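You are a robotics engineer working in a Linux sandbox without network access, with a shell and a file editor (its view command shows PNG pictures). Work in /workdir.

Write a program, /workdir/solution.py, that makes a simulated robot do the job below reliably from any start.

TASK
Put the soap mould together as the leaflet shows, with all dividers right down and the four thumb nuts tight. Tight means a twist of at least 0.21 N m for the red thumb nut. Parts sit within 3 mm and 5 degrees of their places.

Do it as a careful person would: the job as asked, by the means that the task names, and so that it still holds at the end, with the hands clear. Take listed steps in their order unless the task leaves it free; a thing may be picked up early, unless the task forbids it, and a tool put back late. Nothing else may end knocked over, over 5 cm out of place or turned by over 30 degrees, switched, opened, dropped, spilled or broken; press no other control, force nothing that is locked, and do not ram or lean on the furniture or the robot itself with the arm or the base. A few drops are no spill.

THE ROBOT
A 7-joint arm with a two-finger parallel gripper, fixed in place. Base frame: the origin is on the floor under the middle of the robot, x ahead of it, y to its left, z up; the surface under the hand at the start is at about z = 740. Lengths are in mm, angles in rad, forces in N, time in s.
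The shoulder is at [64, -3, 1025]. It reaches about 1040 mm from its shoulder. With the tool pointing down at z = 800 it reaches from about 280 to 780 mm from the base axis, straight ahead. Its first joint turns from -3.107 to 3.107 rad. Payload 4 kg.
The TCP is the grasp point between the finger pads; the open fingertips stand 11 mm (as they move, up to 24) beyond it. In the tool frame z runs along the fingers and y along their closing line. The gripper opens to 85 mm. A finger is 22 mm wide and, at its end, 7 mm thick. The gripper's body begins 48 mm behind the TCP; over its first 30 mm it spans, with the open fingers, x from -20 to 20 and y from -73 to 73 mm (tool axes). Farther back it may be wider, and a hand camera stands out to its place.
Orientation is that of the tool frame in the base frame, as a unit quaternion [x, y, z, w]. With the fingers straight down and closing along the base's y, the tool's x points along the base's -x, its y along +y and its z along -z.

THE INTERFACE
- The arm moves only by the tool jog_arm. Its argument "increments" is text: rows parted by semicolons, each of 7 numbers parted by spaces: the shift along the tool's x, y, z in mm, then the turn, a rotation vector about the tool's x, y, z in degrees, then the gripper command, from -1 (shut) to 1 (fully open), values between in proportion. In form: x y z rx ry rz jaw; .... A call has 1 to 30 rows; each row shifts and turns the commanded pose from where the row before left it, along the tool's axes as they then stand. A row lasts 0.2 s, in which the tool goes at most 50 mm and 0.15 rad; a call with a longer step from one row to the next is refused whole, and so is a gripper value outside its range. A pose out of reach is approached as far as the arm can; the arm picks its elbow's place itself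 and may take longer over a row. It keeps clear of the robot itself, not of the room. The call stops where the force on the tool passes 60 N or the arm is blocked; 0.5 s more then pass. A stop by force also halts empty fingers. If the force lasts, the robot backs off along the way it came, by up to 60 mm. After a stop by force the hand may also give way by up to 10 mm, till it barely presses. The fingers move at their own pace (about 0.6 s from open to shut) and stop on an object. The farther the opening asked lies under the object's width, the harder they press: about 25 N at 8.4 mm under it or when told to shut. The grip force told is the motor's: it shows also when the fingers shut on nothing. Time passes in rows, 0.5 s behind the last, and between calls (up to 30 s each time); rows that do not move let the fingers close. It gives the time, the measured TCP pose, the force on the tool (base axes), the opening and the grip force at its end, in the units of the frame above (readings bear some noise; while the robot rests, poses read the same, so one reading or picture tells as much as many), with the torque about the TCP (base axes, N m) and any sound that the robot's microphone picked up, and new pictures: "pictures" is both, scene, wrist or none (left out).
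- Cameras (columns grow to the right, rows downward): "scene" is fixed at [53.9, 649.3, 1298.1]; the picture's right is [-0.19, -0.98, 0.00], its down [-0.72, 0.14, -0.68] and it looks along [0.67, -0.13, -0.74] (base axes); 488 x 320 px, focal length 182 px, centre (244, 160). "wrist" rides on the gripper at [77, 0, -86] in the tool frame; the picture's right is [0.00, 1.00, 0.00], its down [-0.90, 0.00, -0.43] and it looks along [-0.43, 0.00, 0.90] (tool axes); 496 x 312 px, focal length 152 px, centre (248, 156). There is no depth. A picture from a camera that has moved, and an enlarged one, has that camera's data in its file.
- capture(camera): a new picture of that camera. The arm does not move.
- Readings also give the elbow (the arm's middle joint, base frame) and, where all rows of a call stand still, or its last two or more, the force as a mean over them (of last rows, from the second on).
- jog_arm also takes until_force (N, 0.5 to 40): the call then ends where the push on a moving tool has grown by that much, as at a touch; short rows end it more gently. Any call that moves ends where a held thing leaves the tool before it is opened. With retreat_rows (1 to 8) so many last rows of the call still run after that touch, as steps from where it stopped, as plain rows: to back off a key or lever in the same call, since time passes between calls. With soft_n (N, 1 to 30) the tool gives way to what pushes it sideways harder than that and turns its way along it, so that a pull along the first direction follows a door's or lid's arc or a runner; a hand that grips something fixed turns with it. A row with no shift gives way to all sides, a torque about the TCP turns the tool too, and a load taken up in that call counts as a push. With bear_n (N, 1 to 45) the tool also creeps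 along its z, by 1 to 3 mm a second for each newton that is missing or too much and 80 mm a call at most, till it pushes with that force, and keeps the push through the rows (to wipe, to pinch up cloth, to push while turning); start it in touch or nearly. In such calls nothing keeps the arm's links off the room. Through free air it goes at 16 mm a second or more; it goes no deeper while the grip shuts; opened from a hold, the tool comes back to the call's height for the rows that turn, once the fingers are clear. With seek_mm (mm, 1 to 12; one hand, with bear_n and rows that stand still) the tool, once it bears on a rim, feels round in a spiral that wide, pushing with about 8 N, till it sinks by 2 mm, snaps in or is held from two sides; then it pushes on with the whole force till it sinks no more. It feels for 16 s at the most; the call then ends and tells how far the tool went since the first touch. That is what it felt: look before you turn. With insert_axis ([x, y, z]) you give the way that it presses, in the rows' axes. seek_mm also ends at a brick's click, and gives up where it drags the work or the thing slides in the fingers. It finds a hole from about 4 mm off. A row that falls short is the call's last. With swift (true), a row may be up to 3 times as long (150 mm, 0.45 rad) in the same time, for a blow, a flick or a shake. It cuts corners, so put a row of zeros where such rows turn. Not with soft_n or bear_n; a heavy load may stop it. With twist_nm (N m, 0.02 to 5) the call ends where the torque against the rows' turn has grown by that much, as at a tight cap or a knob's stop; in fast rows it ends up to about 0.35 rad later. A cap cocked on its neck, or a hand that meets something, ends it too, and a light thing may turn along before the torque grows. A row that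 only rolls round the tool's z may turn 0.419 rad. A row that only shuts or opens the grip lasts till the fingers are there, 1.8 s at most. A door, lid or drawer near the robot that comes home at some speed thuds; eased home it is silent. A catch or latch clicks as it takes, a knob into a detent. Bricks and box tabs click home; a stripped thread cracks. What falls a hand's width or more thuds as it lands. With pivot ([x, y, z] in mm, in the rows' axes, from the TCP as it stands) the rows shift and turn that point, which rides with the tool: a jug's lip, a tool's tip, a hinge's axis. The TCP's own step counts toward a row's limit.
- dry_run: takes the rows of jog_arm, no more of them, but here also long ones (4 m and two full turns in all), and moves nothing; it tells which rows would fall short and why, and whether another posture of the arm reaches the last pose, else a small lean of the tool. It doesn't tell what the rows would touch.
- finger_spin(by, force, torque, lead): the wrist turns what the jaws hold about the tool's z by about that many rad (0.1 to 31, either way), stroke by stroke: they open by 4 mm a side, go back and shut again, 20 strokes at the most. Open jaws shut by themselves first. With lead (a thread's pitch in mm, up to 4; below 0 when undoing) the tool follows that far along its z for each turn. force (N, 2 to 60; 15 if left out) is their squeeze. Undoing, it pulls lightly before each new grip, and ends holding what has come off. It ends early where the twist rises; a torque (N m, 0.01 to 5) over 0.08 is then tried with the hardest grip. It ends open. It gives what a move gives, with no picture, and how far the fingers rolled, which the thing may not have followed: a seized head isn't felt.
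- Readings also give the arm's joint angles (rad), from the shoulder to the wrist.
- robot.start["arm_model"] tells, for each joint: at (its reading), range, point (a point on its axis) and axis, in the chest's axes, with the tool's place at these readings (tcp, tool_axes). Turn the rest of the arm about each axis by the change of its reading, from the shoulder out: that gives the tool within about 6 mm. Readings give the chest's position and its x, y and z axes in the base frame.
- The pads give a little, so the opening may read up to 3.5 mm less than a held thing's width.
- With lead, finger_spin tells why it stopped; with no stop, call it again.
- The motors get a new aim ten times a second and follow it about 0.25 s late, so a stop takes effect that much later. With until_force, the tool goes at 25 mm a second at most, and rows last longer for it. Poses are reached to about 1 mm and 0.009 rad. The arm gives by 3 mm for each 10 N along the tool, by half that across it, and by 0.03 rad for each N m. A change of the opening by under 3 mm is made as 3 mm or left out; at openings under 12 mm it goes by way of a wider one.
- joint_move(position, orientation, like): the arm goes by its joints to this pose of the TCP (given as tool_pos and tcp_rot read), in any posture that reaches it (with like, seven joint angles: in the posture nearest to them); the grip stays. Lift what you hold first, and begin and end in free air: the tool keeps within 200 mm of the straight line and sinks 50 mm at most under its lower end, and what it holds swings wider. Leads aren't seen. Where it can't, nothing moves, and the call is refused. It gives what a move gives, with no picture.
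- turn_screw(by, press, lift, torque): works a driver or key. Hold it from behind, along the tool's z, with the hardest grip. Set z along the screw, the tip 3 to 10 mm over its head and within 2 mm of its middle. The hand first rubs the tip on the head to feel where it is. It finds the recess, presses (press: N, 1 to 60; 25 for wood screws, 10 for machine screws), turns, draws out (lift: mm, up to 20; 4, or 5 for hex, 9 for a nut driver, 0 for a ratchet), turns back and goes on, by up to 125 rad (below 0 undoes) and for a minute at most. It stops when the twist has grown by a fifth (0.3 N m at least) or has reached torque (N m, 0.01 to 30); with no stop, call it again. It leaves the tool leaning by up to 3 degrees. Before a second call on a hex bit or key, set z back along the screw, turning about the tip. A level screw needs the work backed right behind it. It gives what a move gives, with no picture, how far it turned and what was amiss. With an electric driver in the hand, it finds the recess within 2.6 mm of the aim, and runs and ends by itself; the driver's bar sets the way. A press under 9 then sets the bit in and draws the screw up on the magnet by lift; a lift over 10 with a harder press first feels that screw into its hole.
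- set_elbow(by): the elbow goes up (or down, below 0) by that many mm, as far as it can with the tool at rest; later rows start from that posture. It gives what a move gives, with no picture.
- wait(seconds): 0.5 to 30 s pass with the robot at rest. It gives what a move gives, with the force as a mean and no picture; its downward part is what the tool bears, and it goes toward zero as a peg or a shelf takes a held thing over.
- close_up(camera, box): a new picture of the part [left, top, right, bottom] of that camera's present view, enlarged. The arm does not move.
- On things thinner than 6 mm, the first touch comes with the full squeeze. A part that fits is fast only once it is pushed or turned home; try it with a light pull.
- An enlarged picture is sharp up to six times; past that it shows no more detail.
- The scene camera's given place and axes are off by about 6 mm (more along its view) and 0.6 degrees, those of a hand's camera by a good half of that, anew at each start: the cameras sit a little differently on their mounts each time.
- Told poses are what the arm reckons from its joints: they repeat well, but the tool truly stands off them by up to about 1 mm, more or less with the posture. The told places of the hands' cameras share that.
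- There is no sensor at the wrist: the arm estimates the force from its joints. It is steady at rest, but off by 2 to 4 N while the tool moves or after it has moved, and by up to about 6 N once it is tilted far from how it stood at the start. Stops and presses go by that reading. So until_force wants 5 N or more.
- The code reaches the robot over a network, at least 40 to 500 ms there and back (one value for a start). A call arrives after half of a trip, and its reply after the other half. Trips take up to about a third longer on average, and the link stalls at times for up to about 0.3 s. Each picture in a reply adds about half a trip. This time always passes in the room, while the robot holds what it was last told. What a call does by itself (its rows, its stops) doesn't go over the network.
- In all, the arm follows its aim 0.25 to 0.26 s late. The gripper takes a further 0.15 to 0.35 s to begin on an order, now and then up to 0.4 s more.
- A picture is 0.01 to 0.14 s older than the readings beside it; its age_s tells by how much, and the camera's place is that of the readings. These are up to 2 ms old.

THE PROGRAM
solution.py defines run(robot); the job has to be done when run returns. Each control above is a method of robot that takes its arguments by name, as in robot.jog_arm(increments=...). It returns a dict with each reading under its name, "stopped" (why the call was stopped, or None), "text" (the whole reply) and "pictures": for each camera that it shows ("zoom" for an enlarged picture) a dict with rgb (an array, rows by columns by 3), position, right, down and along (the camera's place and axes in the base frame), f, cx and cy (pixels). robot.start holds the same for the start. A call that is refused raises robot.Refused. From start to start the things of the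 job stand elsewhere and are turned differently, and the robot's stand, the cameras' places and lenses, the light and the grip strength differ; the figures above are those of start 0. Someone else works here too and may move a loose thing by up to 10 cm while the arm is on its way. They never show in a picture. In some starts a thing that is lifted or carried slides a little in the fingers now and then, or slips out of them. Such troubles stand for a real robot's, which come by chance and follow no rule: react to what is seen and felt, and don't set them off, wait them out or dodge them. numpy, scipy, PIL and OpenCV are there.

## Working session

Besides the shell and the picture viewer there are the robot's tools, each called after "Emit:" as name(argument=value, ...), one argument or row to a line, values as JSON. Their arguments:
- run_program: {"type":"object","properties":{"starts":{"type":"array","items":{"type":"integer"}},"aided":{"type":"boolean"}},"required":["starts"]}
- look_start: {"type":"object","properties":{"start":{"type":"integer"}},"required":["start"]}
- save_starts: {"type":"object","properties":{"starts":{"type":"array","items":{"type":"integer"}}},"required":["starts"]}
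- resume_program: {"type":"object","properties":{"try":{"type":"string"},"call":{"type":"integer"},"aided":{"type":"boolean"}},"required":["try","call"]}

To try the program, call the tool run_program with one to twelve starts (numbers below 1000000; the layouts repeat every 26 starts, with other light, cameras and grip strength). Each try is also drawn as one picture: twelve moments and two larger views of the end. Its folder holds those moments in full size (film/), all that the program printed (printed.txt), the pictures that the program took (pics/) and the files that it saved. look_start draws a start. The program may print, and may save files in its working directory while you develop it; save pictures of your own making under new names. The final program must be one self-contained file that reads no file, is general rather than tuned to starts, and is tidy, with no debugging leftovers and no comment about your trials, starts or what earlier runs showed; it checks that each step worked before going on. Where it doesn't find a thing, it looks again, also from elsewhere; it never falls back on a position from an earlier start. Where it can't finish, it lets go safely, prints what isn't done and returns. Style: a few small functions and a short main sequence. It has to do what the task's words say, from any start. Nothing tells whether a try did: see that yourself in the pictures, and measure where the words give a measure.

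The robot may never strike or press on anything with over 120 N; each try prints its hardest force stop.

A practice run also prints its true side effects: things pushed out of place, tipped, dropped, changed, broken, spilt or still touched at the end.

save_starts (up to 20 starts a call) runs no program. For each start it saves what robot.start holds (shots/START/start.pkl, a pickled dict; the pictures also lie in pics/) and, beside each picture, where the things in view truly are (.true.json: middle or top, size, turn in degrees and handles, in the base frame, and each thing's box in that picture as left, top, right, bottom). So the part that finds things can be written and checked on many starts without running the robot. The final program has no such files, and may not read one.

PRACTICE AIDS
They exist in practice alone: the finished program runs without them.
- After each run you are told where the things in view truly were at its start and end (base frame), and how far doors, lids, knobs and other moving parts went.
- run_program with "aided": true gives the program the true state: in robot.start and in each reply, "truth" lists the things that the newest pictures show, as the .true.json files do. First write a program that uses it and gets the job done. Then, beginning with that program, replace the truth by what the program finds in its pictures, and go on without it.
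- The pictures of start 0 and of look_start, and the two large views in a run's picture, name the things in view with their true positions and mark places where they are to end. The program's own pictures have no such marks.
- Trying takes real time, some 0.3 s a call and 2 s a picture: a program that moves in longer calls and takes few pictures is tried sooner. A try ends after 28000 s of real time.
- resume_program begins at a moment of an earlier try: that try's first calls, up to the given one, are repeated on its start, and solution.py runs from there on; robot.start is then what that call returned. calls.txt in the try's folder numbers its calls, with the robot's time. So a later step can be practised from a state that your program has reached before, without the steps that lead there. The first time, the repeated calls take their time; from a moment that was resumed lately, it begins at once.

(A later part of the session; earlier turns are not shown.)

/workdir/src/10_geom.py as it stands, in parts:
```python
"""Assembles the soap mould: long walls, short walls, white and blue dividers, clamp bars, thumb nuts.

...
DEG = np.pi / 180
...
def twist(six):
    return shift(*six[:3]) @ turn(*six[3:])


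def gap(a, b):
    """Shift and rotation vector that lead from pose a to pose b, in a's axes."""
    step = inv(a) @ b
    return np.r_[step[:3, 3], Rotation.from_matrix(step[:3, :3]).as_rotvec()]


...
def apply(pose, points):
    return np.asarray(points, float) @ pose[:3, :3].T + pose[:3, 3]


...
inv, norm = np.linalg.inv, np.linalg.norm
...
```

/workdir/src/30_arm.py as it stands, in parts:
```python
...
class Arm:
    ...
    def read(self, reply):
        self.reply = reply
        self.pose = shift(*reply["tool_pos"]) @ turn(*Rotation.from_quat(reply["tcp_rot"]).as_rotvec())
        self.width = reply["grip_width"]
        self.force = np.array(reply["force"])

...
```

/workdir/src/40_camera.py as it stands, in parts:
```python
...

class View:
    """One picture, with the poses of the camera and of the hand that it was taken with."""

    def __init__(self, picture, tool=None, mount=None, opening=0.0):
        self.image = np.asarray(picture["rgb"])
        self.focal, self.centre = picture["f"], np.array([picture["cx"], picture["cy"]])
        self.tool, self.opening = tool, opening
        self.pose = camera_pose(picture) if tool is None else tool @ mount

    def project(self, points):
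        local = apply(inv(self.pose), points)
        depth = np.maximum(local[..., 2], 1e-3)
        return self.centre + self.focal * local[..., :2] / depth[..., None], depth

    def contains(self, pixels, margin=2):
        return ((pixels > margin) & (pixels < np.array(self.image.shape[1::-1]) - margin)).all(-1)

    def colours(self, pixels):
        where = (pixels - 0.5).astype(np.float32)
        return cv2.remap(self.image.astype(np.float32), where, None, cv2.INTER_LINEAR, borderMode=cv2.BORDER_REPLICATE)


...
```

```bash
cd /workdir && cat dev/collect.py dev/fit0.py dev/reach0.py
```

```text
import pickle
def run(robot):
    arm=Arm(robot);cam=Camera(arm)
    b=[t for t in robot.start['truth'] if t['name']=='soap mould board'][0]
    a0=arm.bearing(b['centre']);out=dict(survey=[],cal=[],truth={},start=robot.start)
    def note(r):
        for t in r.get('truth',[]): out['truth'][(t['name'],tuple(t['centre']))]=t
    note(robot.start)
    def chk(t):
        if norm(gap(t,arm.pose)[:3])>2: print('short',gap(t,arm.pose).round(1),arm.reply['joint angles'])
    oc=robot.close_up
    def cu(**k):
        r=oc(**k);note(r);return r
    robot.close_up=cu
    arm.straighten();print(arm.reply['joint angles'],arm.reply['stopped'])
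    B=shift(*b['centre'][:2],760)@turn(z=b['yaw']*DEG)
    pts=apply(B,[[x,y,0] for x in np.linspace(-140,140,9) for y in np.linspace(-100,100,9)])
    for facing,lean,h in ((-130,0,250),(-45,0,200),(45,0,250),(130,0,200),(0,-30,230),(-90,15,200)):
        t=shift(*B[:3,3])@turn(z=a0+facing*DEG)@turn(y=lean*DEG)@shift(-45,0,h-60)@DOWN
        t=arm.in_reach(t,B[:3,3])
        arm.go(*arm.route(t,900));out['cal']+=cam.shoot(pts,2)
        chk(t)
    for radius,lean,turns in ((380,0,(-42,0,42)),(620,-15,(42,14,-14,-42))):
        for d in turns:
            t=arm.in_reach(arm.cartesian([radius,a0+d*DEG,1085,0,0,lean*DEG,0]))
            arm.go(*arm.route(t,1085))
            out['survey']+=[cam.tile([u,v,u+165,v+104]) for u in (83,248) for v in (0,104)]
            chk(t)
    for k in('cal','survey'): out[k]=[v.__dict__ for v in out[k]]
    out['mount']=cam.told_mount
    pickle.dump(out,open('survey.pkl','wb'))
import numpy as np,cv2,pickle,glob,sys
from scipy.spatial.transform import Rotation as Rot
from scipy.optimize import least_squares
from scipy.ndimage import map_coordinates
def load(f):
    d=pickle.load(open(f,'rb'));p=d['pic']
    return dict(img=p['rgb'].astype(np.float32),C=np.array(p['position']),R=np.array([p['right'],p['down'],p['along']]),f=p['f'],c=np.array([p['cx'],p['cy']]),p=d['p'],Rt=d['R'])
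def project(v,P,cal):
    q=(P-v['C'])@v['R'].T
    q=(q-cal[:3])@Rot.from_rotvec(cal[3:6]).as_matrix()
    n=q[:,:2]/q[:,2:]
    n=n*(1+cal[6]+cal[7]*(n**2).sum(1,keepdims=True))
    return n*v['f']+v['c']
def rect(L,W,z,step=5):
    P=[];T=[]
    for s in(1,-1):
        for t in np.arange(-.45,.46,.03):
            P+= [[t*L,s*W/2,z],[s*L/2,t*W,z]];T+=[[1,0,0],[0,1,0]]
    return np.array(P),np.array(T,float)
def model(x):
    P1,T1=rect(x[4],x[5],0);P2,T2=rect(x[6],x[7],x[8])
    R=Rot.from_rotvec([0,0,x[3]]).as_matrix()
    return np.vstack([P1,P2])@R.T+x[:3],np.vstack([T1,T2])@R.T
def measure(v,uv,n,rad):
    s=np.arange(-rad-2,rad+2.01,.25)
    q=uv[:,None]+n[:,None]*s[None,:,None]
    pr=np.stack([map_coordinates(v['img'][...,k],[q[...,1]-.5,q[...,0]-.5],order=1,mode='nearest') for k in range(3)],-1)
    g=np.linalg.norm(pr[:,4:]-pr[:,:-4],axis=2);s=s[2:-2]
    i=np.argmax(g*np.exp(-.5*(s/rad)**2),1);top=g[np.arange(len(g)),i]
    w=np.clip(g-.5*top[:,None],0,None)*(abs(s[None]-s[i][:,None])<2.5)
    ok=(top>8)&(pr.sum(2).min(1)>150)&(uv>3).all(1)&(uv<[493,309]).all(1)
    return (w*s).sum(1)/(w.sum(1)+1e-9),ok
if __name__=='__main__':
  V=[load(f) for f in sorted(glob.glob('runs/006_start6/c*.pkl'))]
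  x=np.array([526,-85,756,np.radians(-85),178,134,280,200,0.]);cal=np.zeros(8)
  for it,rad in enumerate((12,8,5,3,2,2,2)):
    P,T=model(x);M=[]
    for v in V:
        uv=project(v,P,cal);t=project(v,P+T*.1,cal)-uv;t/=np.linalg.norm(t,axis=1,keepdims=True);n=t[:,::-1]*[1,-1]
        d,ok=measure(v,uv,n,rad);M.append((uv+n*d[:,None],n,ok))
    def res(z):
        P,T=model(z[:9]);c=z[9:].copy()
        if it<6:c[6:]=0
        return np.concatenate([((project(v,P,c)-m)*n).sum(1)[ok] for v,(m,n,ok) in zip(V,M)])
    r=least_squares(res,np.r_[x,cal],loss='cauchy',f_scale=max(.3,rad/4),x_scale='jac');x,cal=r.x[:9],r.x[9:]
    print(np.round(x,2),np.degrees(x[3]).round(2),cal[:3].round(2),np.degrees(cal[3:6]).round(2),cal[6:].round(4),np.median(abs(r.fun)).round(3))
  for v,(m,n,ok) in zip(V,M):
    def res(z):
        y=x.copy();y[:4]+=z;P,T=model(y);return ((project(v,P,cal)-m)*n).sum(1)[ok]
    r=least_squares(res,np.zeros(4),loss='cauchy',f_scale=.3,x_scale='jac')
    print(v['p'],r.x[:3].round(2),np.degrees(r.x[3]).round(3),np.median(abs(r.fun)).round(3),ok.sum(), (v['Rt'].T@(v['C']-v['p'])).round(1),(v['R']@v['Rt'])[2].round(3))
import json,pickle,numpy as np
np.set_printoptions(suppress=True,linewidth=200)
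def things(s):
    th={}
    for c in('scene','wrist'):
        for t in json.load(open(f'shots/{s}/pics/000_{c}.true.json'))['things']:
            th[(t['name'],tuple(t['centre']))]=t
    return list(th.values())
def outline(t,n=60):
    a=np.radians(t['yaw']);u=np.array([np.cos(a),np.sin(a)]);v=np.array([-u[1],u[0]]);c=np.array(t['centre'][:2]);L,W=t['size'][:2]
    s=np.linspace(-.5,.5,n)[:,None]
    return np.vstack([c+u*L*s+v*W/2,c+u*L*s-v*W/2,c+v*W*s+u*L/2,c+v*W*s-u*L/2]),c,u,v
if __name__=='__main__':
 for s in range(26):
    T=things(s);st=pickle.load(open(f'shots/{s}/start.pkl','rb'));m=st['arm_model'];P=np.array(m['point'])
    sh=P[0][:2]
    b=[t for t in T if t['name']=='soap mould board'][0];_,c,u,v=outline(b)
    d=lambda p,z:np.hypot(np.linalg.norm(p-sh),z+309.4-1025)
    wall=max(d(c+v*k*76.5,885) for k in(1,-1));nut=max(d(c+v*k*76.5+u*j*112,855) for k in(1,-1) for j in(1,-1))
    pk={}
    for t in T: pk.setdefault(t['name'][:5],[]).append(round(d(np.array(t['centre'][:2]),t['foot_top_z'][1]+5)))
    gaps=[]
    for t in T:
        if 'wall' in t['name'] or 'bar' in t['name']:
            _,c,u,v=outline(t);g=999
            for o in T:
                if o is t or o['foot_top_z'][1]<t['foot_top_z'][1]-20: continue
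                q=outline(o)[0]-c;k=abs(q@u)<13
                if k.any(): g=min(g,abs(q@v)[k].min()-t['size'][1]/2)
            gaps.append(round(g))
    print(s,sh,st['chest position'][2],np.linalg.norm(P[3]-P[1]).round(),np.linalg.norm(P[5]-P[3]).round(),'wall',round(wall),'nut',round(nut),{k:max(x) for k,x in pk.items() if k[:4] not in('soap','divi')},'minnut',min(pk['red t']),sorted(gaps)[:3])
```

View /workdir/start0/pics/000_scene.png

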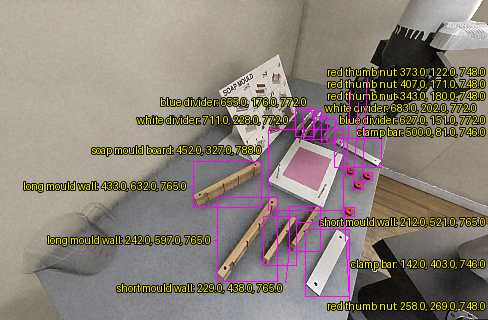

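```bash
cd /workdir && cat > dev/data.py <<'E'
import pickle,glob,sys,numpy as np,cv2
np.set_printoptions(suppress=True,linewidth=200,precision=2)
def src(*parts):
    import glob
    return "\n\n".join(open(f).read() for p in parts for f in sorted(glob.glob(f'/workdir/src/{p}*')))
def path(s):
    c=[f for f in sorted(glob.glob(f'/workdir/runs/01[0-3]_start{s}/survey.pkl')) if '010_start7' not in f]
    return c[-1]
def load(s,View):
    d=pickle.load(open(path(s),'rb'))
    for k in('cal','survey'):
        o=[]
        for x in d[k]:
            v=View.__new__(View);v.__dict__.update(x);o.append(v)
        d[k]=o
    return d
E
cat > dev/t1.py <<'E'
from data import *
exec(src('10','30','40'))
d=load(int(sys.argv[1]),View)
for t in d['truth'].values(): print(t['name'],t['centre'],t['size'],t['yaw'],t['foot_top_z'])
V=d['survey']
rows=[]
for i in range(0,28,4):
    a=[v.image for v in V[i:i+4]]
    rows.append(np.vstack([np.hstack([a[0],a[2]]),np.hstack([a[1],a[3]])]))
rows.append(rows[0]*0)
im=np.vstack([np.hstack(rows[i:i+2]) for i in range(0,8,2)])
cv2.imwrite('/workdir/v1.png',im[...,::-1]);print(im.shape,len(d['cal']))
E
cd dev && python t1.py 3
```

```text
soap mould board [498.0, 341.0, 788.0] [280.0, 200.0, 96.0] -41.0 [740.0, 836.0]
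long mould wall [316.0, 705.0, 765.0] [260.0, 18.0, 50.0] 145.0 [740.0, 790.0]
short mould wall [272.0, 506.0, 765.0] [142.0, 12.0, 50.0] -38.0 [740.0, 790.0]
long mould wall [261.0, 590.0, 765.0] [260.0, 18.0, 50.0] -40.0 [740.0, 790.0]
short mould wall [264.0, 459.0, 765.0] [142.0, 12.0, 50.0] -47.0 [740.0, 790.0]
white divider [716.0, 114.0, 772.0] [186.0, 4.0, 48.0] -68.0 [748.0, 796.0]
blue divider [646.0, 86.0, 772.0] [142.0, 4.0, 48.0] -68.0 [748.0, 796.0]
clamp bar [201.0, 376.0, 746.0] [184.0, 36.0, 12.0] -50.0 [740.0, 752.0]
white divider [751.0, 128.0, 772.0] [186.0, 4.0, 48.0] -68.0 [748.0, 796.0]
blue divider [681.0, 100.0, 772.0] [142.0, 4.0, 48.0] -68.0 [748.0, 796.0]
clamp bar [536.0, 26.0, 746.0] [184.0, 36.0, 12.0] -64.0 [740.0, 752.0]
red thumb nut [204.0, 261.0, 748.0] [28.0, 28.0, 16.0] -75.0 [740.0, 756.0]
red thumb nut [362.0, 131.0, 748.0] [28.0, 28.0, 16.0] 37.0 [740.0, 756.0]
red thumb nut [317.0, 247.0, 748.0] [28.0, 28.0, 16.0] -73.0 [740.0, 756.0]
red thumb nut [432.0, 163.0, 748.0] [28.0, 28.0, 16.0] 3.0 [740.0, 756.0]
divider holder [698.0, 107.0, 751.0] [120.0, 150.0, 22.0] -68.0 [740.0, 762.0]
soap mould leaflet [694.0, 545.0, 873.0] [420.0, 193.0, 265.0] -35.0 [740.0, 1005.0]
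(2496, 1984, 3) 12
```

View /workdir/v1.png

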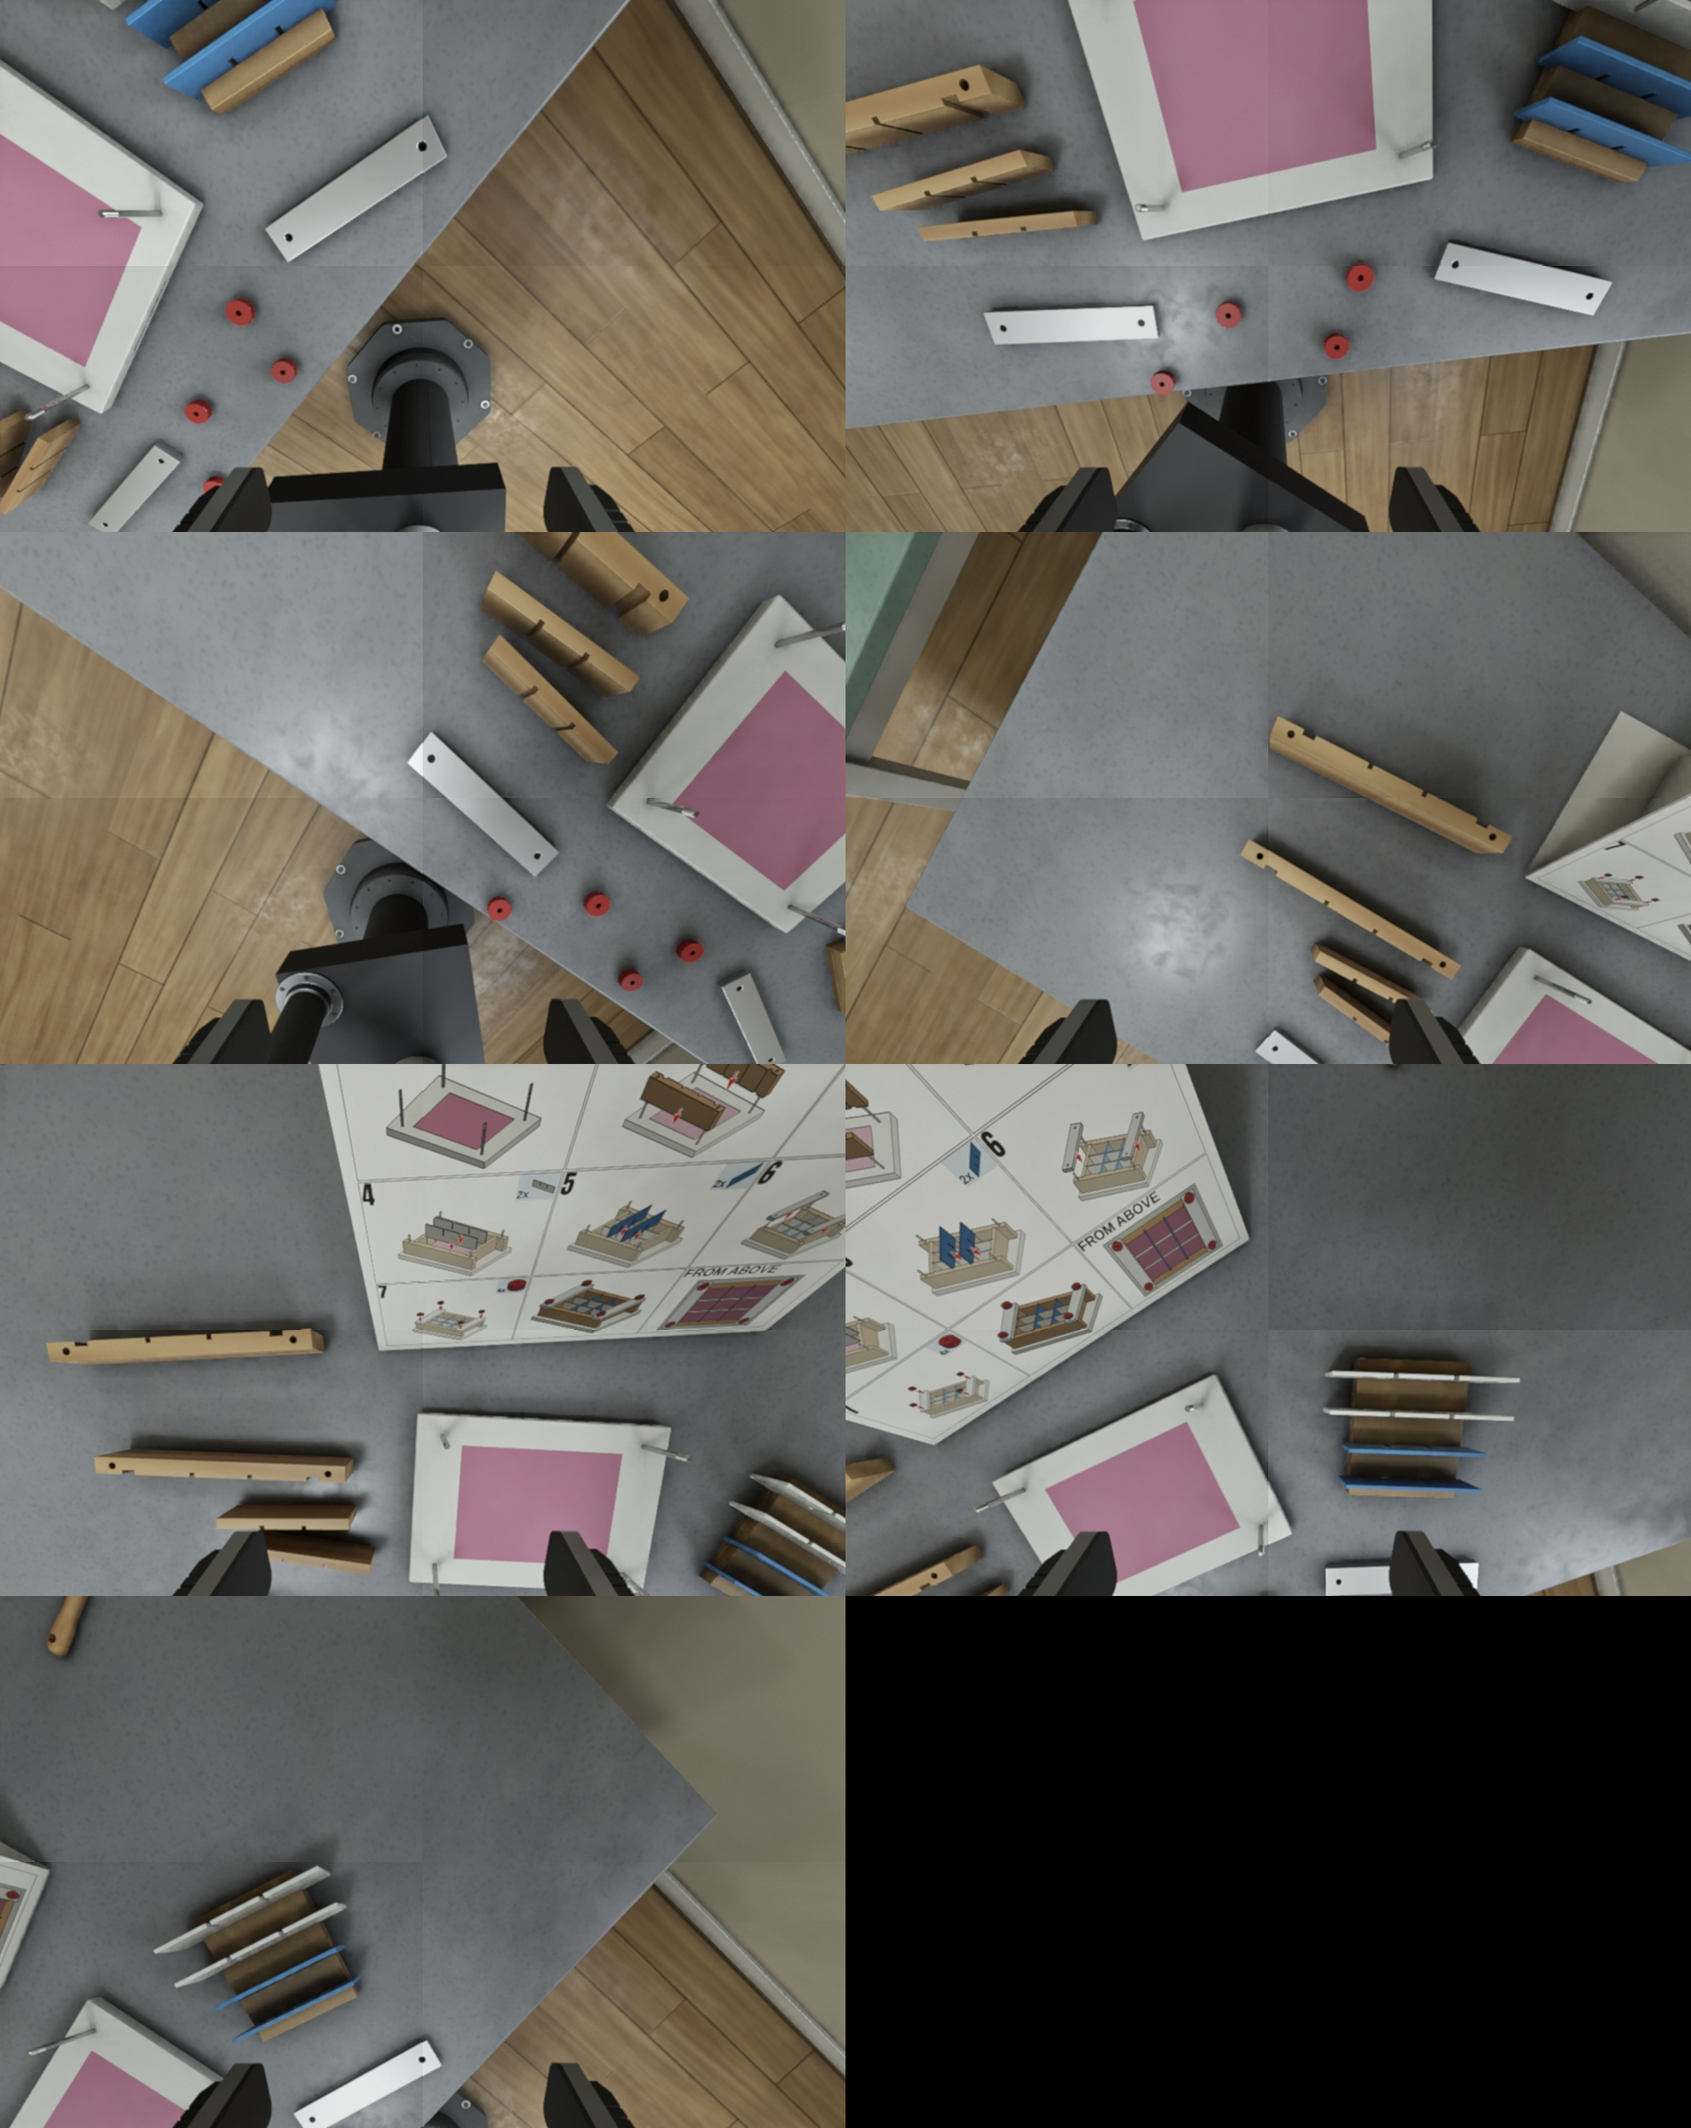

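```bash
cd /workdir && cat > src/20_shapes.py <<'E'
# ---------------------------------------------------------------- the parts

def box(x, y, z):
    """The lower and the upper corner of a box, from its range along each axis."""
    return np.sort(np.array([x, y, z], float).T, axis=0)


def within(points, boxes):
    points, boxes = np.asarray(points)[..., None, :], np.reshape(boxes, (-1, 2, 3))
    return ((points > boxes[:, 0]) & (points < boxes[:, 1])).all(-1).any(-1)


class Shape:
    """A solid made of boxes, and points on its edges: place, direction, the two faces' normals, and rounding."""

    def __init__(self, name, size, colour):
        self.name, self.size, self.colour = name, np.array(size, float), colour
        self.bounds = box((-size[0] / 2, size[0] / 2), (-size[1] / 2, size[1] / 2), (-size[2], 0))
        self.boxes, self.edges = np.zeros((0, 2, 3)), np.zeros((0, 5, 3))

    def line(self, start, end, faces=((0, 0, 1), (0, 0, 1)), rounding=0.0):
        start, end = np.array(start, float), np.array(end, float)
        length = norm(end - start)
        count = int(2 * np.sqrt(length / 4)) + 1
        for share in (np.arange(count) + 0.5) / count:
            place = start + (end - start) * (1.2 + share * (length - 2.4)) / length
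            self.edges = np.r_[self.edges, [[place, (end - start) / length, *faces, [rounding] * 3]]]

    def block(self, cuts=(), rounding=0.0):
        corners = np.clip(np.vstack([self.bounds, *cuts]), *self.bounds)
        marks = [np.unique(column) for column in corners.T]
        for cell in itertools.product(*[zip(column, column[1:]) for column in marks]):
            if not within(box(*cell).mean(0), cuts):
                self.boxes = np.r_[self.boxes, [box(*cell)]]
        for cell, axis, signs in itertools.product(self.boxes, range(3), itertools.product((-1, 1), repeat=2)):
            along, *faces = np.roll(np.eye(3), -axis, 0) * np.c_[[1, *signs]]
            half = (cell[1] - cell[0]) / 2
            middle = cell.mean(0) + sum(faces) * half
            if not within(middle + 0.1 * np.array([faces[0] - faces[1], faces[1] - faces[0]]), self.boxes).any():
                self.line(middle - along * half, middle + along * half, faces, rounding)
        return self

    def rings(self, centres, radius, count=12):
        for (x, y), angle in itertools.product(centres, np.arange(count) * 2 * np.pi / count):
            out, up = np.array([np.cos(angle), np.sin(angle), 0]), [0, 0, 1]
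            self.edges = np.r_[self.edges, [[[x, y, 0] + out * radius, np.cross(up, out), up, up, [0] * 3]]]
        return self

    def rods(self, centres, radius, heights):
        for x, y in centres:
            for side in (-1, 1):
                self.line((x, y, heights[0]), (x, y, heights[1]), np.zeros((2, 3)), side * radius)
            stout = 0.7 * radius
            self.boxes = np.r_[self.boxes, [box((x - stout, x + stout), (y - stout, y + stout), heights)]]
        return self

    def patch(self, x, y):
        corners = [(x, y, 0), (-x, y, 0), (-x, -y, 0), (x, -y, 0)]
        for start, end in zip(corners, corners[1:] + corners[:1]):
            self.line(start, end)
        return self


def slots(places, width, y=(-99, 99), z=(-99, 99)):
    return [box((x - width / 2, x + width / 2), y, z) for x in places]


POSTS = [(x, y) for x in (-112, 112) for y in (-76.5, 76.5)]
POST_HEIGHT = 76
BOARD = Shape("board", (280, 200, 20), "pink").block(rounding=1.5).patch(90, 67.5).rods(POSTS, 3, (0, POST_HEIGHT - 2))
LONG_WALL = Shape("long wall", (260, 18, 50), "wood").block(
    slots((-96, 96), 13.2, y=(4, 9)) + slots((-30, 30), 5.2, y=(4, 9)), 0.5).rings([(-112, 0), (112, 0)], 3.8)
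SHORT_WALL = Shape("short wall", (142, 12, 50), "wood").block(slots((-22.5, 22.5), 5.2, y=(2, 6)), 0.5)
WHITE = Shape("white divider", (186, 4, 48), "white").block(slots((-30, 30), 5.2, z=(-24, 0)), 0.3)
BLUE = Shape("blue divider", (142, 4, 48), "blue").block(slots((-22.5, 22.5), 5.2, z=(-48, -24)), 0.3)
BAR = Shape("clamp bar", (184, 36, 12), "metal").block(rounding=0.5).rings([(-76.5, 0), (76.5, 0)], 4)
NUT = Shape("thumb nut", (28, 28, 16), "red").rings([(0, 0)], 13.6, 24).rings([(0, 0)], 3.3).rods([(0, 0)], 14, (-16, 0))
HOLDER = Shape("holder", (120, 150, 22), "wood").block()


def hand_boxes(opening):
    """Boxes round the fingers, their links, the body and the camera, in the tool frame."""
    tip, pad = fingertip(opening), opening / 2
    boxes = [box((-20, 20), (-73, 73), (-78, -48)), box((-45, 45), (-60, 60), (-300, -78)),
             box((20, 100), (-35, 35), (-125, -88))]
    for side in (-1, 1):
        boxes += [box((-11, 11), (side * pad, side * (pad + 8)), (tip - 15, tip)),
                  box((-11, 11), (side * pad, side * (pad + 14)), (tip - 38, tip - 15)),
                  box((-20, 20), (side * pad, side * (pad + 32)), (-48, tip - 37))]
    return np.array(boxes)


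def fingertip(opening):
    return 24.3 - 13 * (opening / 85) ** 2


class Part:
    def __init__(self, shape, pose):
        self.shape, self.pose = shape, pose
E
cat > src/50_fit.py <<'E'
# ---------------------------------------------------------------- fitting a part's edges to pictures

def unit(vectors):
    return vectors / np.maximum(norm(vectors, axis=-1, keepdims=True), 1e-9)


def hidden(eye, points, pose, boxes, margin):
    """Which points lie behind one of the boxes, seen from the eye."""
    back = inv(pose)
    eye, points = apply(back, eye), apply(back, points)
    times = (boxes + np.outer([-1, 1], margin) - eye) / (points - eye + 1e-9)[:, None, None]
    enter, leave = times.min(2).max(2), times.max(2).min(2)
    return ((enter < leave) & (enter < 1) & (leave > 0)).any(1)


def levers(frame, points, slopes):
    """Turns rates of change with a point's place into rates of change with a twist of the frame."""
    slopes = slopes @ frame[:3, :3]
    return np.concatenate([slopes, np.cross(apply(inv(frame), points)[:, None], slopes)], -1)


class Sight:
    """The edge points of a part that one view can show."""

    def __init__(self, view, part, others):
        place, along, first, second, rounding = part.shape.edges.transpose(1, 0, 2)
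        eye = view.pose[:3, 3]
        ray = apply(inv(part.pose), eye) - place
        side, corner = unit(np.cross(along, ray)), first + second
        facing = np.array([(ray * first).sum(1), (ray * second).sum(1)]) / norm(ray, axis=1)
        outward = np.where((side * corner).sum(1, keepdims=True) < 0, -side, side)
        place = place + rounding * (np.where((facing > 0).all(0)[:, None], unit(corner), outward) - corner)
        widths = np.abs([second, first]) @ part.shape.size * facing * view.focal / norm(ray, axis=1)
        points = apply(part.pose, place)
        pixels, depth = view.project(points)
        keep = view.contains(pixels, 4) & (facing.max(0) >= 0) & ~((widths > 0.3) & (widths < 3)).any(0)
        keep &= norm(np.cross(along, unit(ray)), axis=1) > 0.25
        screens = [(part.pose, part.shape.boxes, [-0.05 - 0.6 * part.shape.rounding] * 3)]
        screens += [(other.pose, other.shape.boxes, [0.5, 0.5, -0.5]) for other in others if other is not part]
        if view.tool is not None:
            screens.append((view.tool, hand_boxes(view.opening), [1, 0, 1]))
        for screen in screens:
            if keep.any():
                keep[keep] = ~hidden(eye, points[keep], *screen)
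        self.view, self.index, self.points, self.pixels = view, np.flatnonzero(keep), points[keep], pixels[keep]
        axes = view.pose[:3, :3].T
        self.slopes = (view.focal * axes[:2] - (self.pixels - view.centre)[..., None] * axes[2]) / depth[keep, None, None]
        self.along = unit(np.einsum("nij,nj->ni", self.slopes, along[keep] @ part.pose[:3, :3].T))
        self.across = self.along[:, ::-1] * [1, -1]
        self.scale = view.focal / np.median(depth[keep]) if keep.any() else 0

    def rates(self, frame):
        return np.einsum("ni,nij->nj", self.across, levers(frame, self.points, self.slopes))

    def support(self, frame, twists, blur):
        """How well the picture's edges agree with the part's after each of the twists."""
        field = cv2.GaussianBlur(self.view.edge_field(), (0, 0), max(0.5, blur * self.scale))
        moved = self.pixels[:, None] - 0.5 + np.einsum("nij,mj->nmi", levers(frame, self.points, self.slopes), twists)
        found = cv2.remap(field, moved.astype(np.float32), None, cv2.INTER_LINEAR)
        x, y = self.across.T[..., None]
        return np.maximum(found[..., 0] * (x * x - y * y) + found[..., 1] * 2 * x * y, 0).sum(0)

    def misses(self, reach):
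        """Pixels from each edge point to the nearest clear edge in the picture; nan where there is none."""
        offsets = np.arange(-reach - 3, reach + 3.1, 0.5)
        line = self.pixels[:, None] + self.across[:, None] * offsets[:, None]
        strip = np.array([self.view.colours(line + self.along[:, None] * step) for step in (-1.5, 0, 1.5)])
        slope = norm(gaussian_filter1d(strip.mean(0), 1.6, axis=1, order=1), axis=2) * 2
        skew = gaussian_filter1d(norm(strip[2] - strip[0], axis=2), 1.6, axis=1) / 3
        before, here, after = slope[:, :-2], slope[:, 1:-1], slope[:, 2:]
        peaks = (here > before) & (here >= after) & (here > 0.012) & (here > 1.3 * skew[:, 1:-1])
        places = offsets[1:-1] + 0.25 * (after - before) / np.maximum(2 * here - before - after, 1e-9)
        merit = np.where(peaks & (abs(places) < reach), np.minimum(here, 0.08) / (1 + (2 * places / reach) ** 2), 0)
        return np.where(merit.any(1), places[np.arange(len(places)), merit.argmax(1)], np.nan)


def sights(views, part, others):
    return [sight for sight in (Sight(view, part, others) for view in views) if len(sight.index) > 2]


def robust_step(rates, misses, spread, offset):
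    """The step that best explains the misses, outliers aside, for unknowns with this prior spread about -offset."""
    rates, misses = rates[np.isfinite(misses)] * spread, misses[np.isfinite(misses)]
    step = np.zeros(len(spread))
    for scale in (2, 1, 0.7, 0.5, 0.5):
        weighted = rates.T / (1 + ((misses - rates @ step) / scale) ** 2)
        step = np.linalg.solve(weighted @ rates + np.eye(len(spread)),
                               weighted @ misses - offset / np.maximum(spread, 1e-9))
    return step * spread


def search(part, views, others, span):
    """Moves the part to the best pose on ever finer grids, within the span of each of its six freedoms."""
    size = np.r_[1, 1, 1, [part.shape.size[0] / 3] * 3]
    while (span * size).max() > 1:
        step = (span * size).max() / 7
        twists = np.array(list(itertools.product(*[np.arange(-count, count + 1) for count in
                                                   np.round(span * size / step)]))) * step / size
        scores = sum(sight.support(part.pose, twists, step / 2) for sight in sights(views, part, others))
        if np.any(scores):
            part.pose = part.pose @ twist(twists[np.argmax(scores)])
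        span = np.minimum(span, 1.5 * step / size)


def fit(part, views, others, span, spread=None):
    """Fits the part's pose to the views. Returns the share of its edges that is seen there, lengthwise or crosswise."""
    span = np.array(span) * [1, 1, 1, DEG, DEG, DEG]
    spread = span if spread is None else np.array(spread) * [1, 1, 1, DEG, DEG, DEG]
    search(part, views, others, span)
    start = part.pose
    for reach in (3, 2, 1.5):
        seen = sights(views, part, others)
        if not seen:
            return 0.0
        rates = np.vstack([sight.rates(part.pose) for sight in seen])
        misses = np.concatenate([sight.misses(reach) for sight in seen])
        step = robust_step(rates, misses, spread, gap(start, part.pose))
        part.pose = part.pose @ twist(step)
    good = abs(misses - rates @ step) < 1
    lengthwise = abs(part.shape.edges[np.concatenate([sight.index for sight in seen]), 1, 0]) > 0.7
    return min(good[group].sum() / (group.sum() + 2) for group in (lengthwise, ~lengthwise))


def calibrate(camera, board, views):
    """Corrects the camera's mount, together with the board's pose, from views of the board from all sides."""
    spread = np.r_[4, 4, 4, [0.5 * DEG] * 3, 20, 20, 20, 0, 0, 5 * DEG]
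    for reach in (12, 8, 5, 3, 2, 2):
        seen = sights(views, board, [])
        rates = np.vstack([np.c_[-sight.rates(sight.view.pose), sight.rates(board.pose)] for sight in seen])
        misses = np.concatenate([sight.misses(reach) for sight in seen])
        step = robust_step(rates, misses, spread, np.r_[gap(camera.told_mount, camera.mount), np.zeros(6)])
        camera.mount, board.pose = camera.mount @ twist(step[:6]), board.pose @ twist(step[6:])
        for view in views:
            view.pose = view.tool @ camera.mount
    return np.mean(abs(misses - rates @ step) < 1)
E
python - <<'E'
import re
p='/workdir/src/40_camera.py';s=open(p).read()
s=s.replace('''        where = (pixels - 0.5).astype(np.float32)
        return cv2.remap(self.image.astype(np.float32), where, None, cv2.INTER_LINEAR, borderMode=cv2.BORDER_REPLICATE)
''','''        """The logarithm of red, green and blue at a table of pixels."""
        where = (pixels - 0.5).astype(np.float32)
        found = cv2.remap(self.image.astype(np.float32), where, None, cv2.INTER_LINEAR, borderMode=cv2.BORDER_REPLICATE)
        return np.log(found + 20)

    def edge_field(self):
        return edge_field(np.log(self.image.astype(np.float32) + 20), 0.03)
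''')
s=s.replace('''class View:''','''def edge_field(image, clear):
    """For each pixel a vector at twice its gradient's angle, whose length nears 1 for gradients well above clear."""
    image = cv2.GaussianBlur(image, (0, 0), 0.6)
    x, y = cv2.Sobel(image, -1, 1, 0) / 8, cv2.Sobel(image, -1, 0, 1) / 8
    field = np.dstack([(x * x - y * y).sum(2), (2 * x * y).sum(2)])
    return field / (norm(field, axis=2, keepdims=True) + np.float32(clear ** 2))


class View:''')
open(p,'w').write(s)
p='/workdir/src/20_shapes.py';s=open(p).read()
s=s.replace("self.boxes, self.edges = np.zeros((0, 2, 3)), np.zeros((0, 5, 3))","self.boxes, self.edges, self.rounding = np.zeros((0, 2, 3)), np.zeros((0, 5, 3)), 0.0")
s=s.replace("        corners = np.clip(np.vstack([self.bounds, *cuts])","        self.rounding = rounding\n        corners = np.clip(np.vstack([self.bounds, *cuts])")
open(p,'w').write(s)
E
cat >> dev/data.py <<'E'
def truth_parts(T,g):
    names={'soap mould board':'BOARD','long mould wall':'LONG_WALL','short mould wall':'SHORT_WALL','white divider':'WHITE','blue divider':'BLUE','clamp bar':'BAR','red thumb nut':'NUT','divider holder':'HOLDER'}
    out=[]
    for t in T:
        if t['name'] in names:
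            z=760 if 'board' in t['name'] else t['foot_top_z'][1]
            out.append(g['Part'](g[names[t['name']]],g['shift'](*t['centre'][:2],z)@g['turn'](z=np.radians(t['yaw']))))
    return out
class Cam: pass
E
cat > dev/t2.py <<'E'
from data import *
import time
exec(src('10','20','30','40','50'))
for s in map(int,sys.argv[1:]):
    d=load(s,View);P=truth_parts(d['truth'].values(),globals())
    cam=Cam();cam.mount=cam.told_mount=d['mount']
    b=[p for p in P if p.shape is BOARD][0];t0=b.pose;t=time.time()
    q=calibrate(cam,b,d['cal'])
    print(s,'cal',round(q,2),gap(cam.told_mount,cam.mount)/[1,1,1,DEG,DEG,DEG],'board',(gap(t0,b.pose)/[1,1,1,DEG,DEG,DEG])[[0,1,2,5]],round(time.time()-t,1))
E
cd dev && python t2.py $(seq 0 25)
```

```text
0 cal 0.96 [-3.57 -3.03 -2.23 -0.01  0.44 -0.08] board [ 1.1  -0.47 -0.52  0.56] 0.2
1 cal 0.96 [ 0.58 -3.1  -0.59 -0.34  0.47 -0.66] board [ 0.25 -0.04 -0.86  0.84] 0.1
2 cal 0.96 [ 0.02  1.08  1.63 -0.11 -0.43  0.31] board [ 0.63 -0.27 -0.79 -0.27] 0.1
3 cal 0.93 [ 4.52 -1.24  1.32 -0.21  0.11  0.59] board [-0.06 -0.11  0.33 -0.69] 0.1Traceback (most recent call last):
  File "/workdir/dev/t2.py", line 8, in <module>
    q=calibrate(cam,b,d['cal'])
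  File "<string>", line 511, in calibrate
    return _nx.concatenate(arrs, 0, dtype=dtype, casting=casting)
           ~~~~~~~~~~~~~~~^^^^^^^^^^^^^^^^^^^^^^^^^^^^^^^^^^^^^^^
ValueError: need at least one array to concatenate
```

```bash
cd /workdir && cat >> dev/data.py <<'E'
def overlay(view,parts,g,show=None,up=2):
    im=cv2.resize(view.image,None,fx=up,fy=up,interpolation=cv2.INTER_CUBIC).copy()
    for p in (show or parts):
        s=g['Sight'](view,p,parts)
        if len(s.index)<1: continue
        m=s.misses(2)
        for px,mm in zip(s.pixels,m):
            c=(255,0,0) if not np.isfinite(mm) else (0,255,0) if abs(mm)<1 else (255,255,0)
            cv2.circle(im,(int((px[0]*up-.5)*16),int((px[1]*up-.5)*16)),20,c,-1,cv2.LINE_AA,4)
    return im
def sheet(ims,name,cols=2):
    ims=list(ims)
    while len(ims)%cols: ims.append(ims[0]*0)
    cv2.imwrite(name,np.vstack([np.hstack(ims[i:i+cols]) for i in range(0,len(ims),cols)])[...,::-1])
E
cat > dev/t3.py <<'E'
from data import *
exec(src('10','20','30','40','50'))
s=int(sys.argv[1])
d=load(s,View);P=truth_parts(d['truth'].values(),globals())
b=[p for p in P if p.shape is BOARD];print([x.pose[:3,3] for x in b],len(d['cal']));b=b[0]
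if len(sys.argv)>2:
    cam=Cam();cam.mount=cam.told_mount=d['mount'];calibrate(cam,b,d['cal'])
sheet([overlay(v,[b],globals(),up=1) for v in d['cal']],'/workdir/v1.png',3)
E
cd dev && python t3.py 4; cat ../runs/012_start4/printed.txt
```

```text
[array([ 531., -180.,  760.])] 12
[-0.501, 0.159, 0.044, 1.541, -0.01, 1.438, -2.187] None
short [ 0.9  0.7  1.7 -0.   0.   0. ] [-0.309, 0.611, -0.01, 1.321, 0.007, 1.215, -2.339]
```

View /workdir/v1.png

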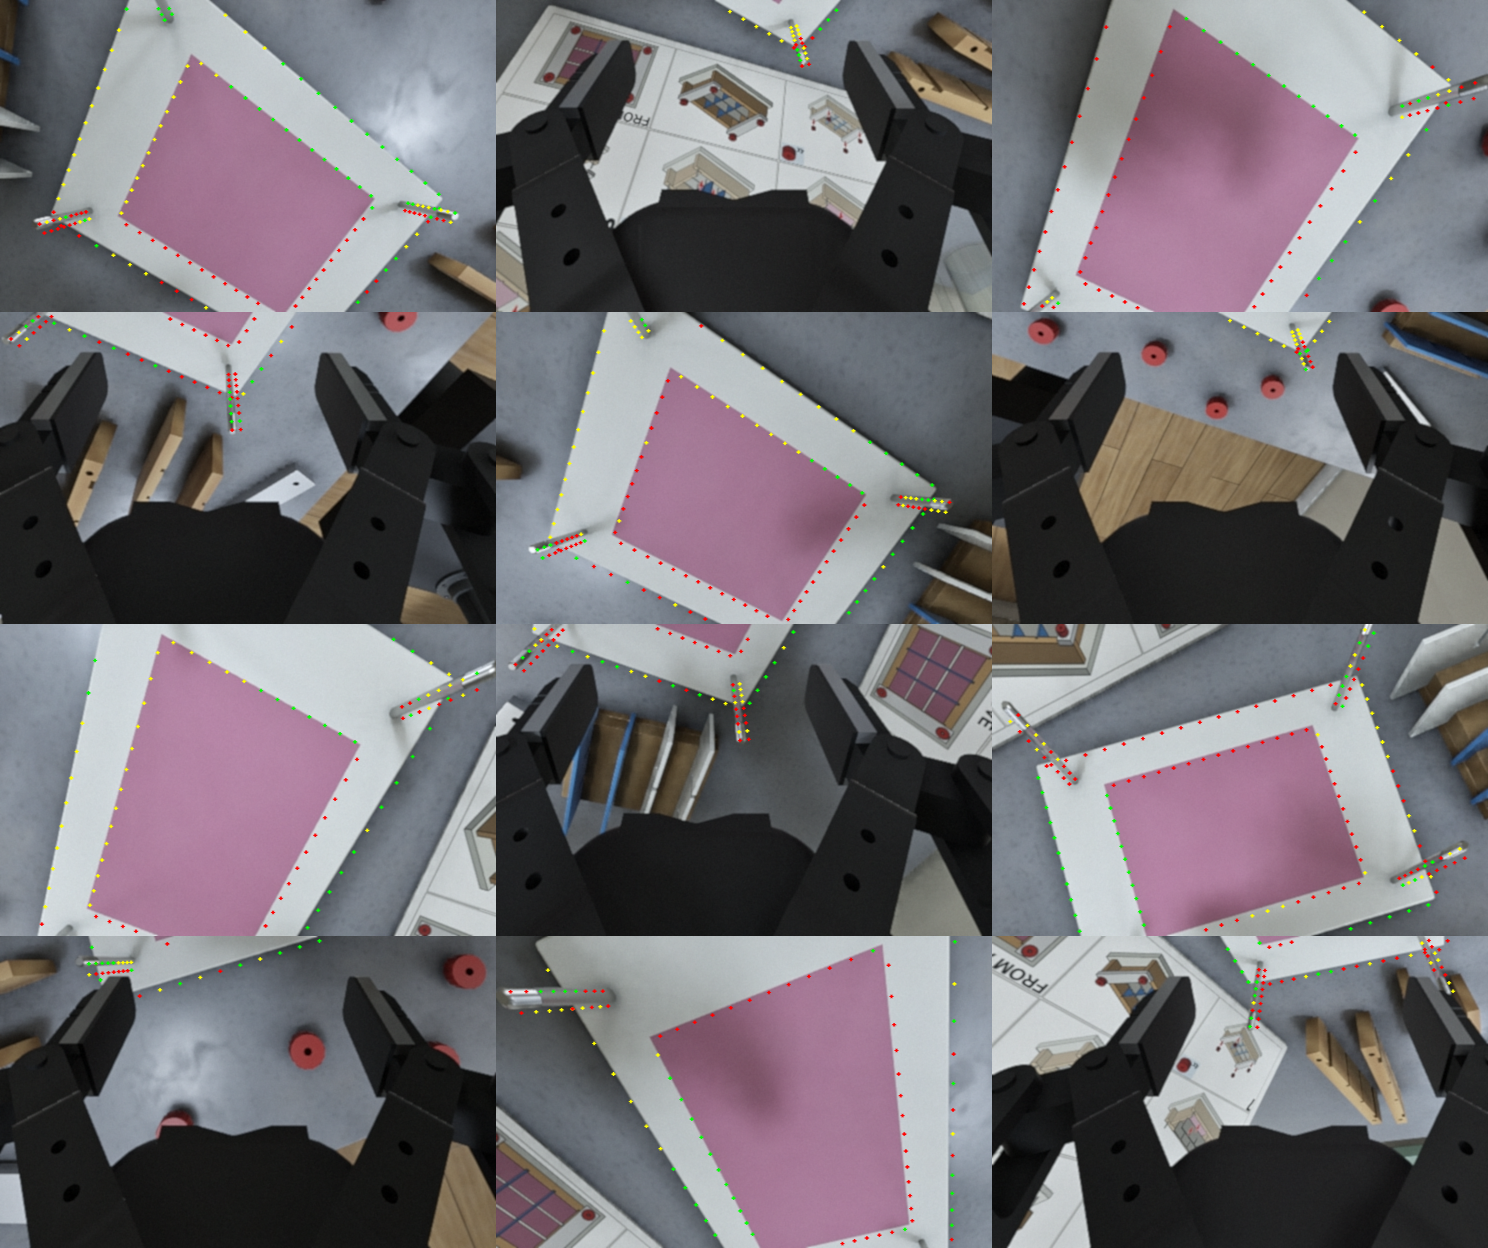

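```bash
cd /workdir && python - <<'E'
p='/workdir/src/20_shapes.py';s=open(p).read()
s=s.replace('''    boxes = [box((-20, 20), (-73, 73), (-78, -48)), box((-45, 45), (-60, 60), (-300, -78)),
             box((20, 100), (-35, 35), (-125, -88))]''','''    boxes = [box((20, 100), (-35, 35), (-115, -70)), box((-45, 45), (-60, 60), (-300, -78)),
             box((-20, 20), (-73, 73), (-78, -48))]''').replace("Boxes round the fingers, their links, the body and the camera,","Boxes round the camera, the body, the fingers and their links,")
open(p,'w').write(s)
p='/workdir/src/50_fit.py';s=open(p).read()
s=s.replace("hand_boxes(view.opening), [1, 0, 1]","hand_boxes(view.opening)[1:], [1, 0, 1]")
open(p,'w').write(s)
E
cd dev && python t2.py $(seq 0 25); python t3.py 4 1
```

```text
0 cal 0.96 [-3.57 -3.03 -2.23 -0.01  0.44 -0.08] board [ 1.1  -0.47 -0.52  0.56] 0.1
1 cal 0.96 [ 0.58 -3.1  -0.59 -0.34  0.47 -0.66] board [ 0.25 -0.04 -0.86  0.84] 0.1
2 cal 0.96 [ 0.02  1.08  1.63 -0.11 -0.43  0.31] board [ 0.63 -0.27 -0.79 -0.27] 0.1
3 cal 0.93 [ 4.52 -1.24  1.32 -0.21  0.11  0.59] board [-0.06 -0.11  0.33 -0.69] 0.1
4 cal 0.94 [ 2.41  2.98 -2.12 -0.09 -0.14 -0.09] board [-0.25  0.27 -0.09 -0.25] 0.1
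5 cal 0.95 [-2.68 -0.29 -0.93  0.03  0.37 -0.71] board [-0.36 -0.27 -1.16  0.88] 0.1
6 cal 0.96 [ 1.07 -1.06 -5.12  0.11 -0.31 -0.27] board [-0.2  -0.04  0.25  0.38] 0.1
7 cal 0.96 [ 1.52 -3.25  2.65 -0.11 -0.36 -0.12] board [-0.05  0.03 -0.2   0.62] 0.1
8 cal 0.95 [ 2.9  -0.69 -5.78 -0.09 -0.2   0.63] board [-1.13  0.59 -0.55  0.05] 0.2
9 cal 0.96 [ 1.54  0.44 -0.05 -0.28 -0.31 -0.39] board [ 1.02  0.03 -0.23  0.06] 0.2
10 cal 0.96 [-0.02 -0.42 -0.69  0.15  0.4  -0.57] board [ 0.29 -0.27 -0.48  0.17] 0.1
11 cal 0.96 [-0.99 -2.75 -1.13  0.01  0.05  0.17] board [0.12 0.46 0.36 0.45] 0.2
12 cal 0.94 [ 1.7   2.22  5.75 -0.19 -0.1   0.2 ] board [ 0.72 -0.08 -0.86 -0.86] 0.2
13 cal 0.93 [ 1.2   0.3  -4.68 -0.16 -0.08  0.36] board [ 0.32  0.36  0.87 -0.03] 0.1
14 cal 0.96 [ 2.05 -0.19  3.08  0.12  0.44  0.15] board [ 0.55  0.43 -0.26  0.22] 0.1
15 cal 0.96 [ 1.53  2.15  6.31 -0.17  0.02  0.2 ] board [ 0.35  0.02 -0.26 -0.28] 0.1
16 cal 0.95 [ 0.29  1.26 -0.32  0.08 -0.13  0.12] board [ 0.36 -0.11  0.24  0.36] 0.1
17 cal 0.96 [-0.92  1.6   0.97  0.02  0.04 -0.08] board [-0.16 -0.37  0.09 -0.02] 0.1
18 cal 0.96 [-0.2   0.06 -4.87  0.16  0.37  0.04] board [-0.07 -0.31 -0.5   0.4 ] 0.1
19 cal 0.97 [ 0.04  0.35  2.47 -0.34 -0.19 -0.31] board [-1.29  0.18  0.3   0.  ] 0.1
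20 cal 0.96 [-4.14 -1.29 -1.84 -0.44 -0.16  0.25] board [ 1.26 -0.7  -0.8  -0.32] 0.2
21 cal 0.96 [-0.8  -1.59 -0.58  0.08 -0.35  0.17] board [ 0.57  0.12 -0.91  0.12] 0.1
22 cal 0.96 [-0.78 -1.24 -6.7   0.32  0.16 -0.22] board [-0.65 -0.46 -0.55  0.1 ] 0.1
23 cal 0.96 [ 1.28 -0.75 -2.81  0.24 -0.06 -0.06] board [-0.65  0.47 -0.33 -0.05] 0.1
24 cal 0.97 [ 0.4  -0.5  -4.93  0.19  0.33  0.56] board [ 0.64  0.39  0.81 -0.7 ] 0.1
25 cal 0.97 [-0.5  -0.64  1.47  0.09 -0.07  0.  ] board [-0.5   0.91 -0.08  0.27] 0.1
[array([ 531., -180.,  760.])] 12
```

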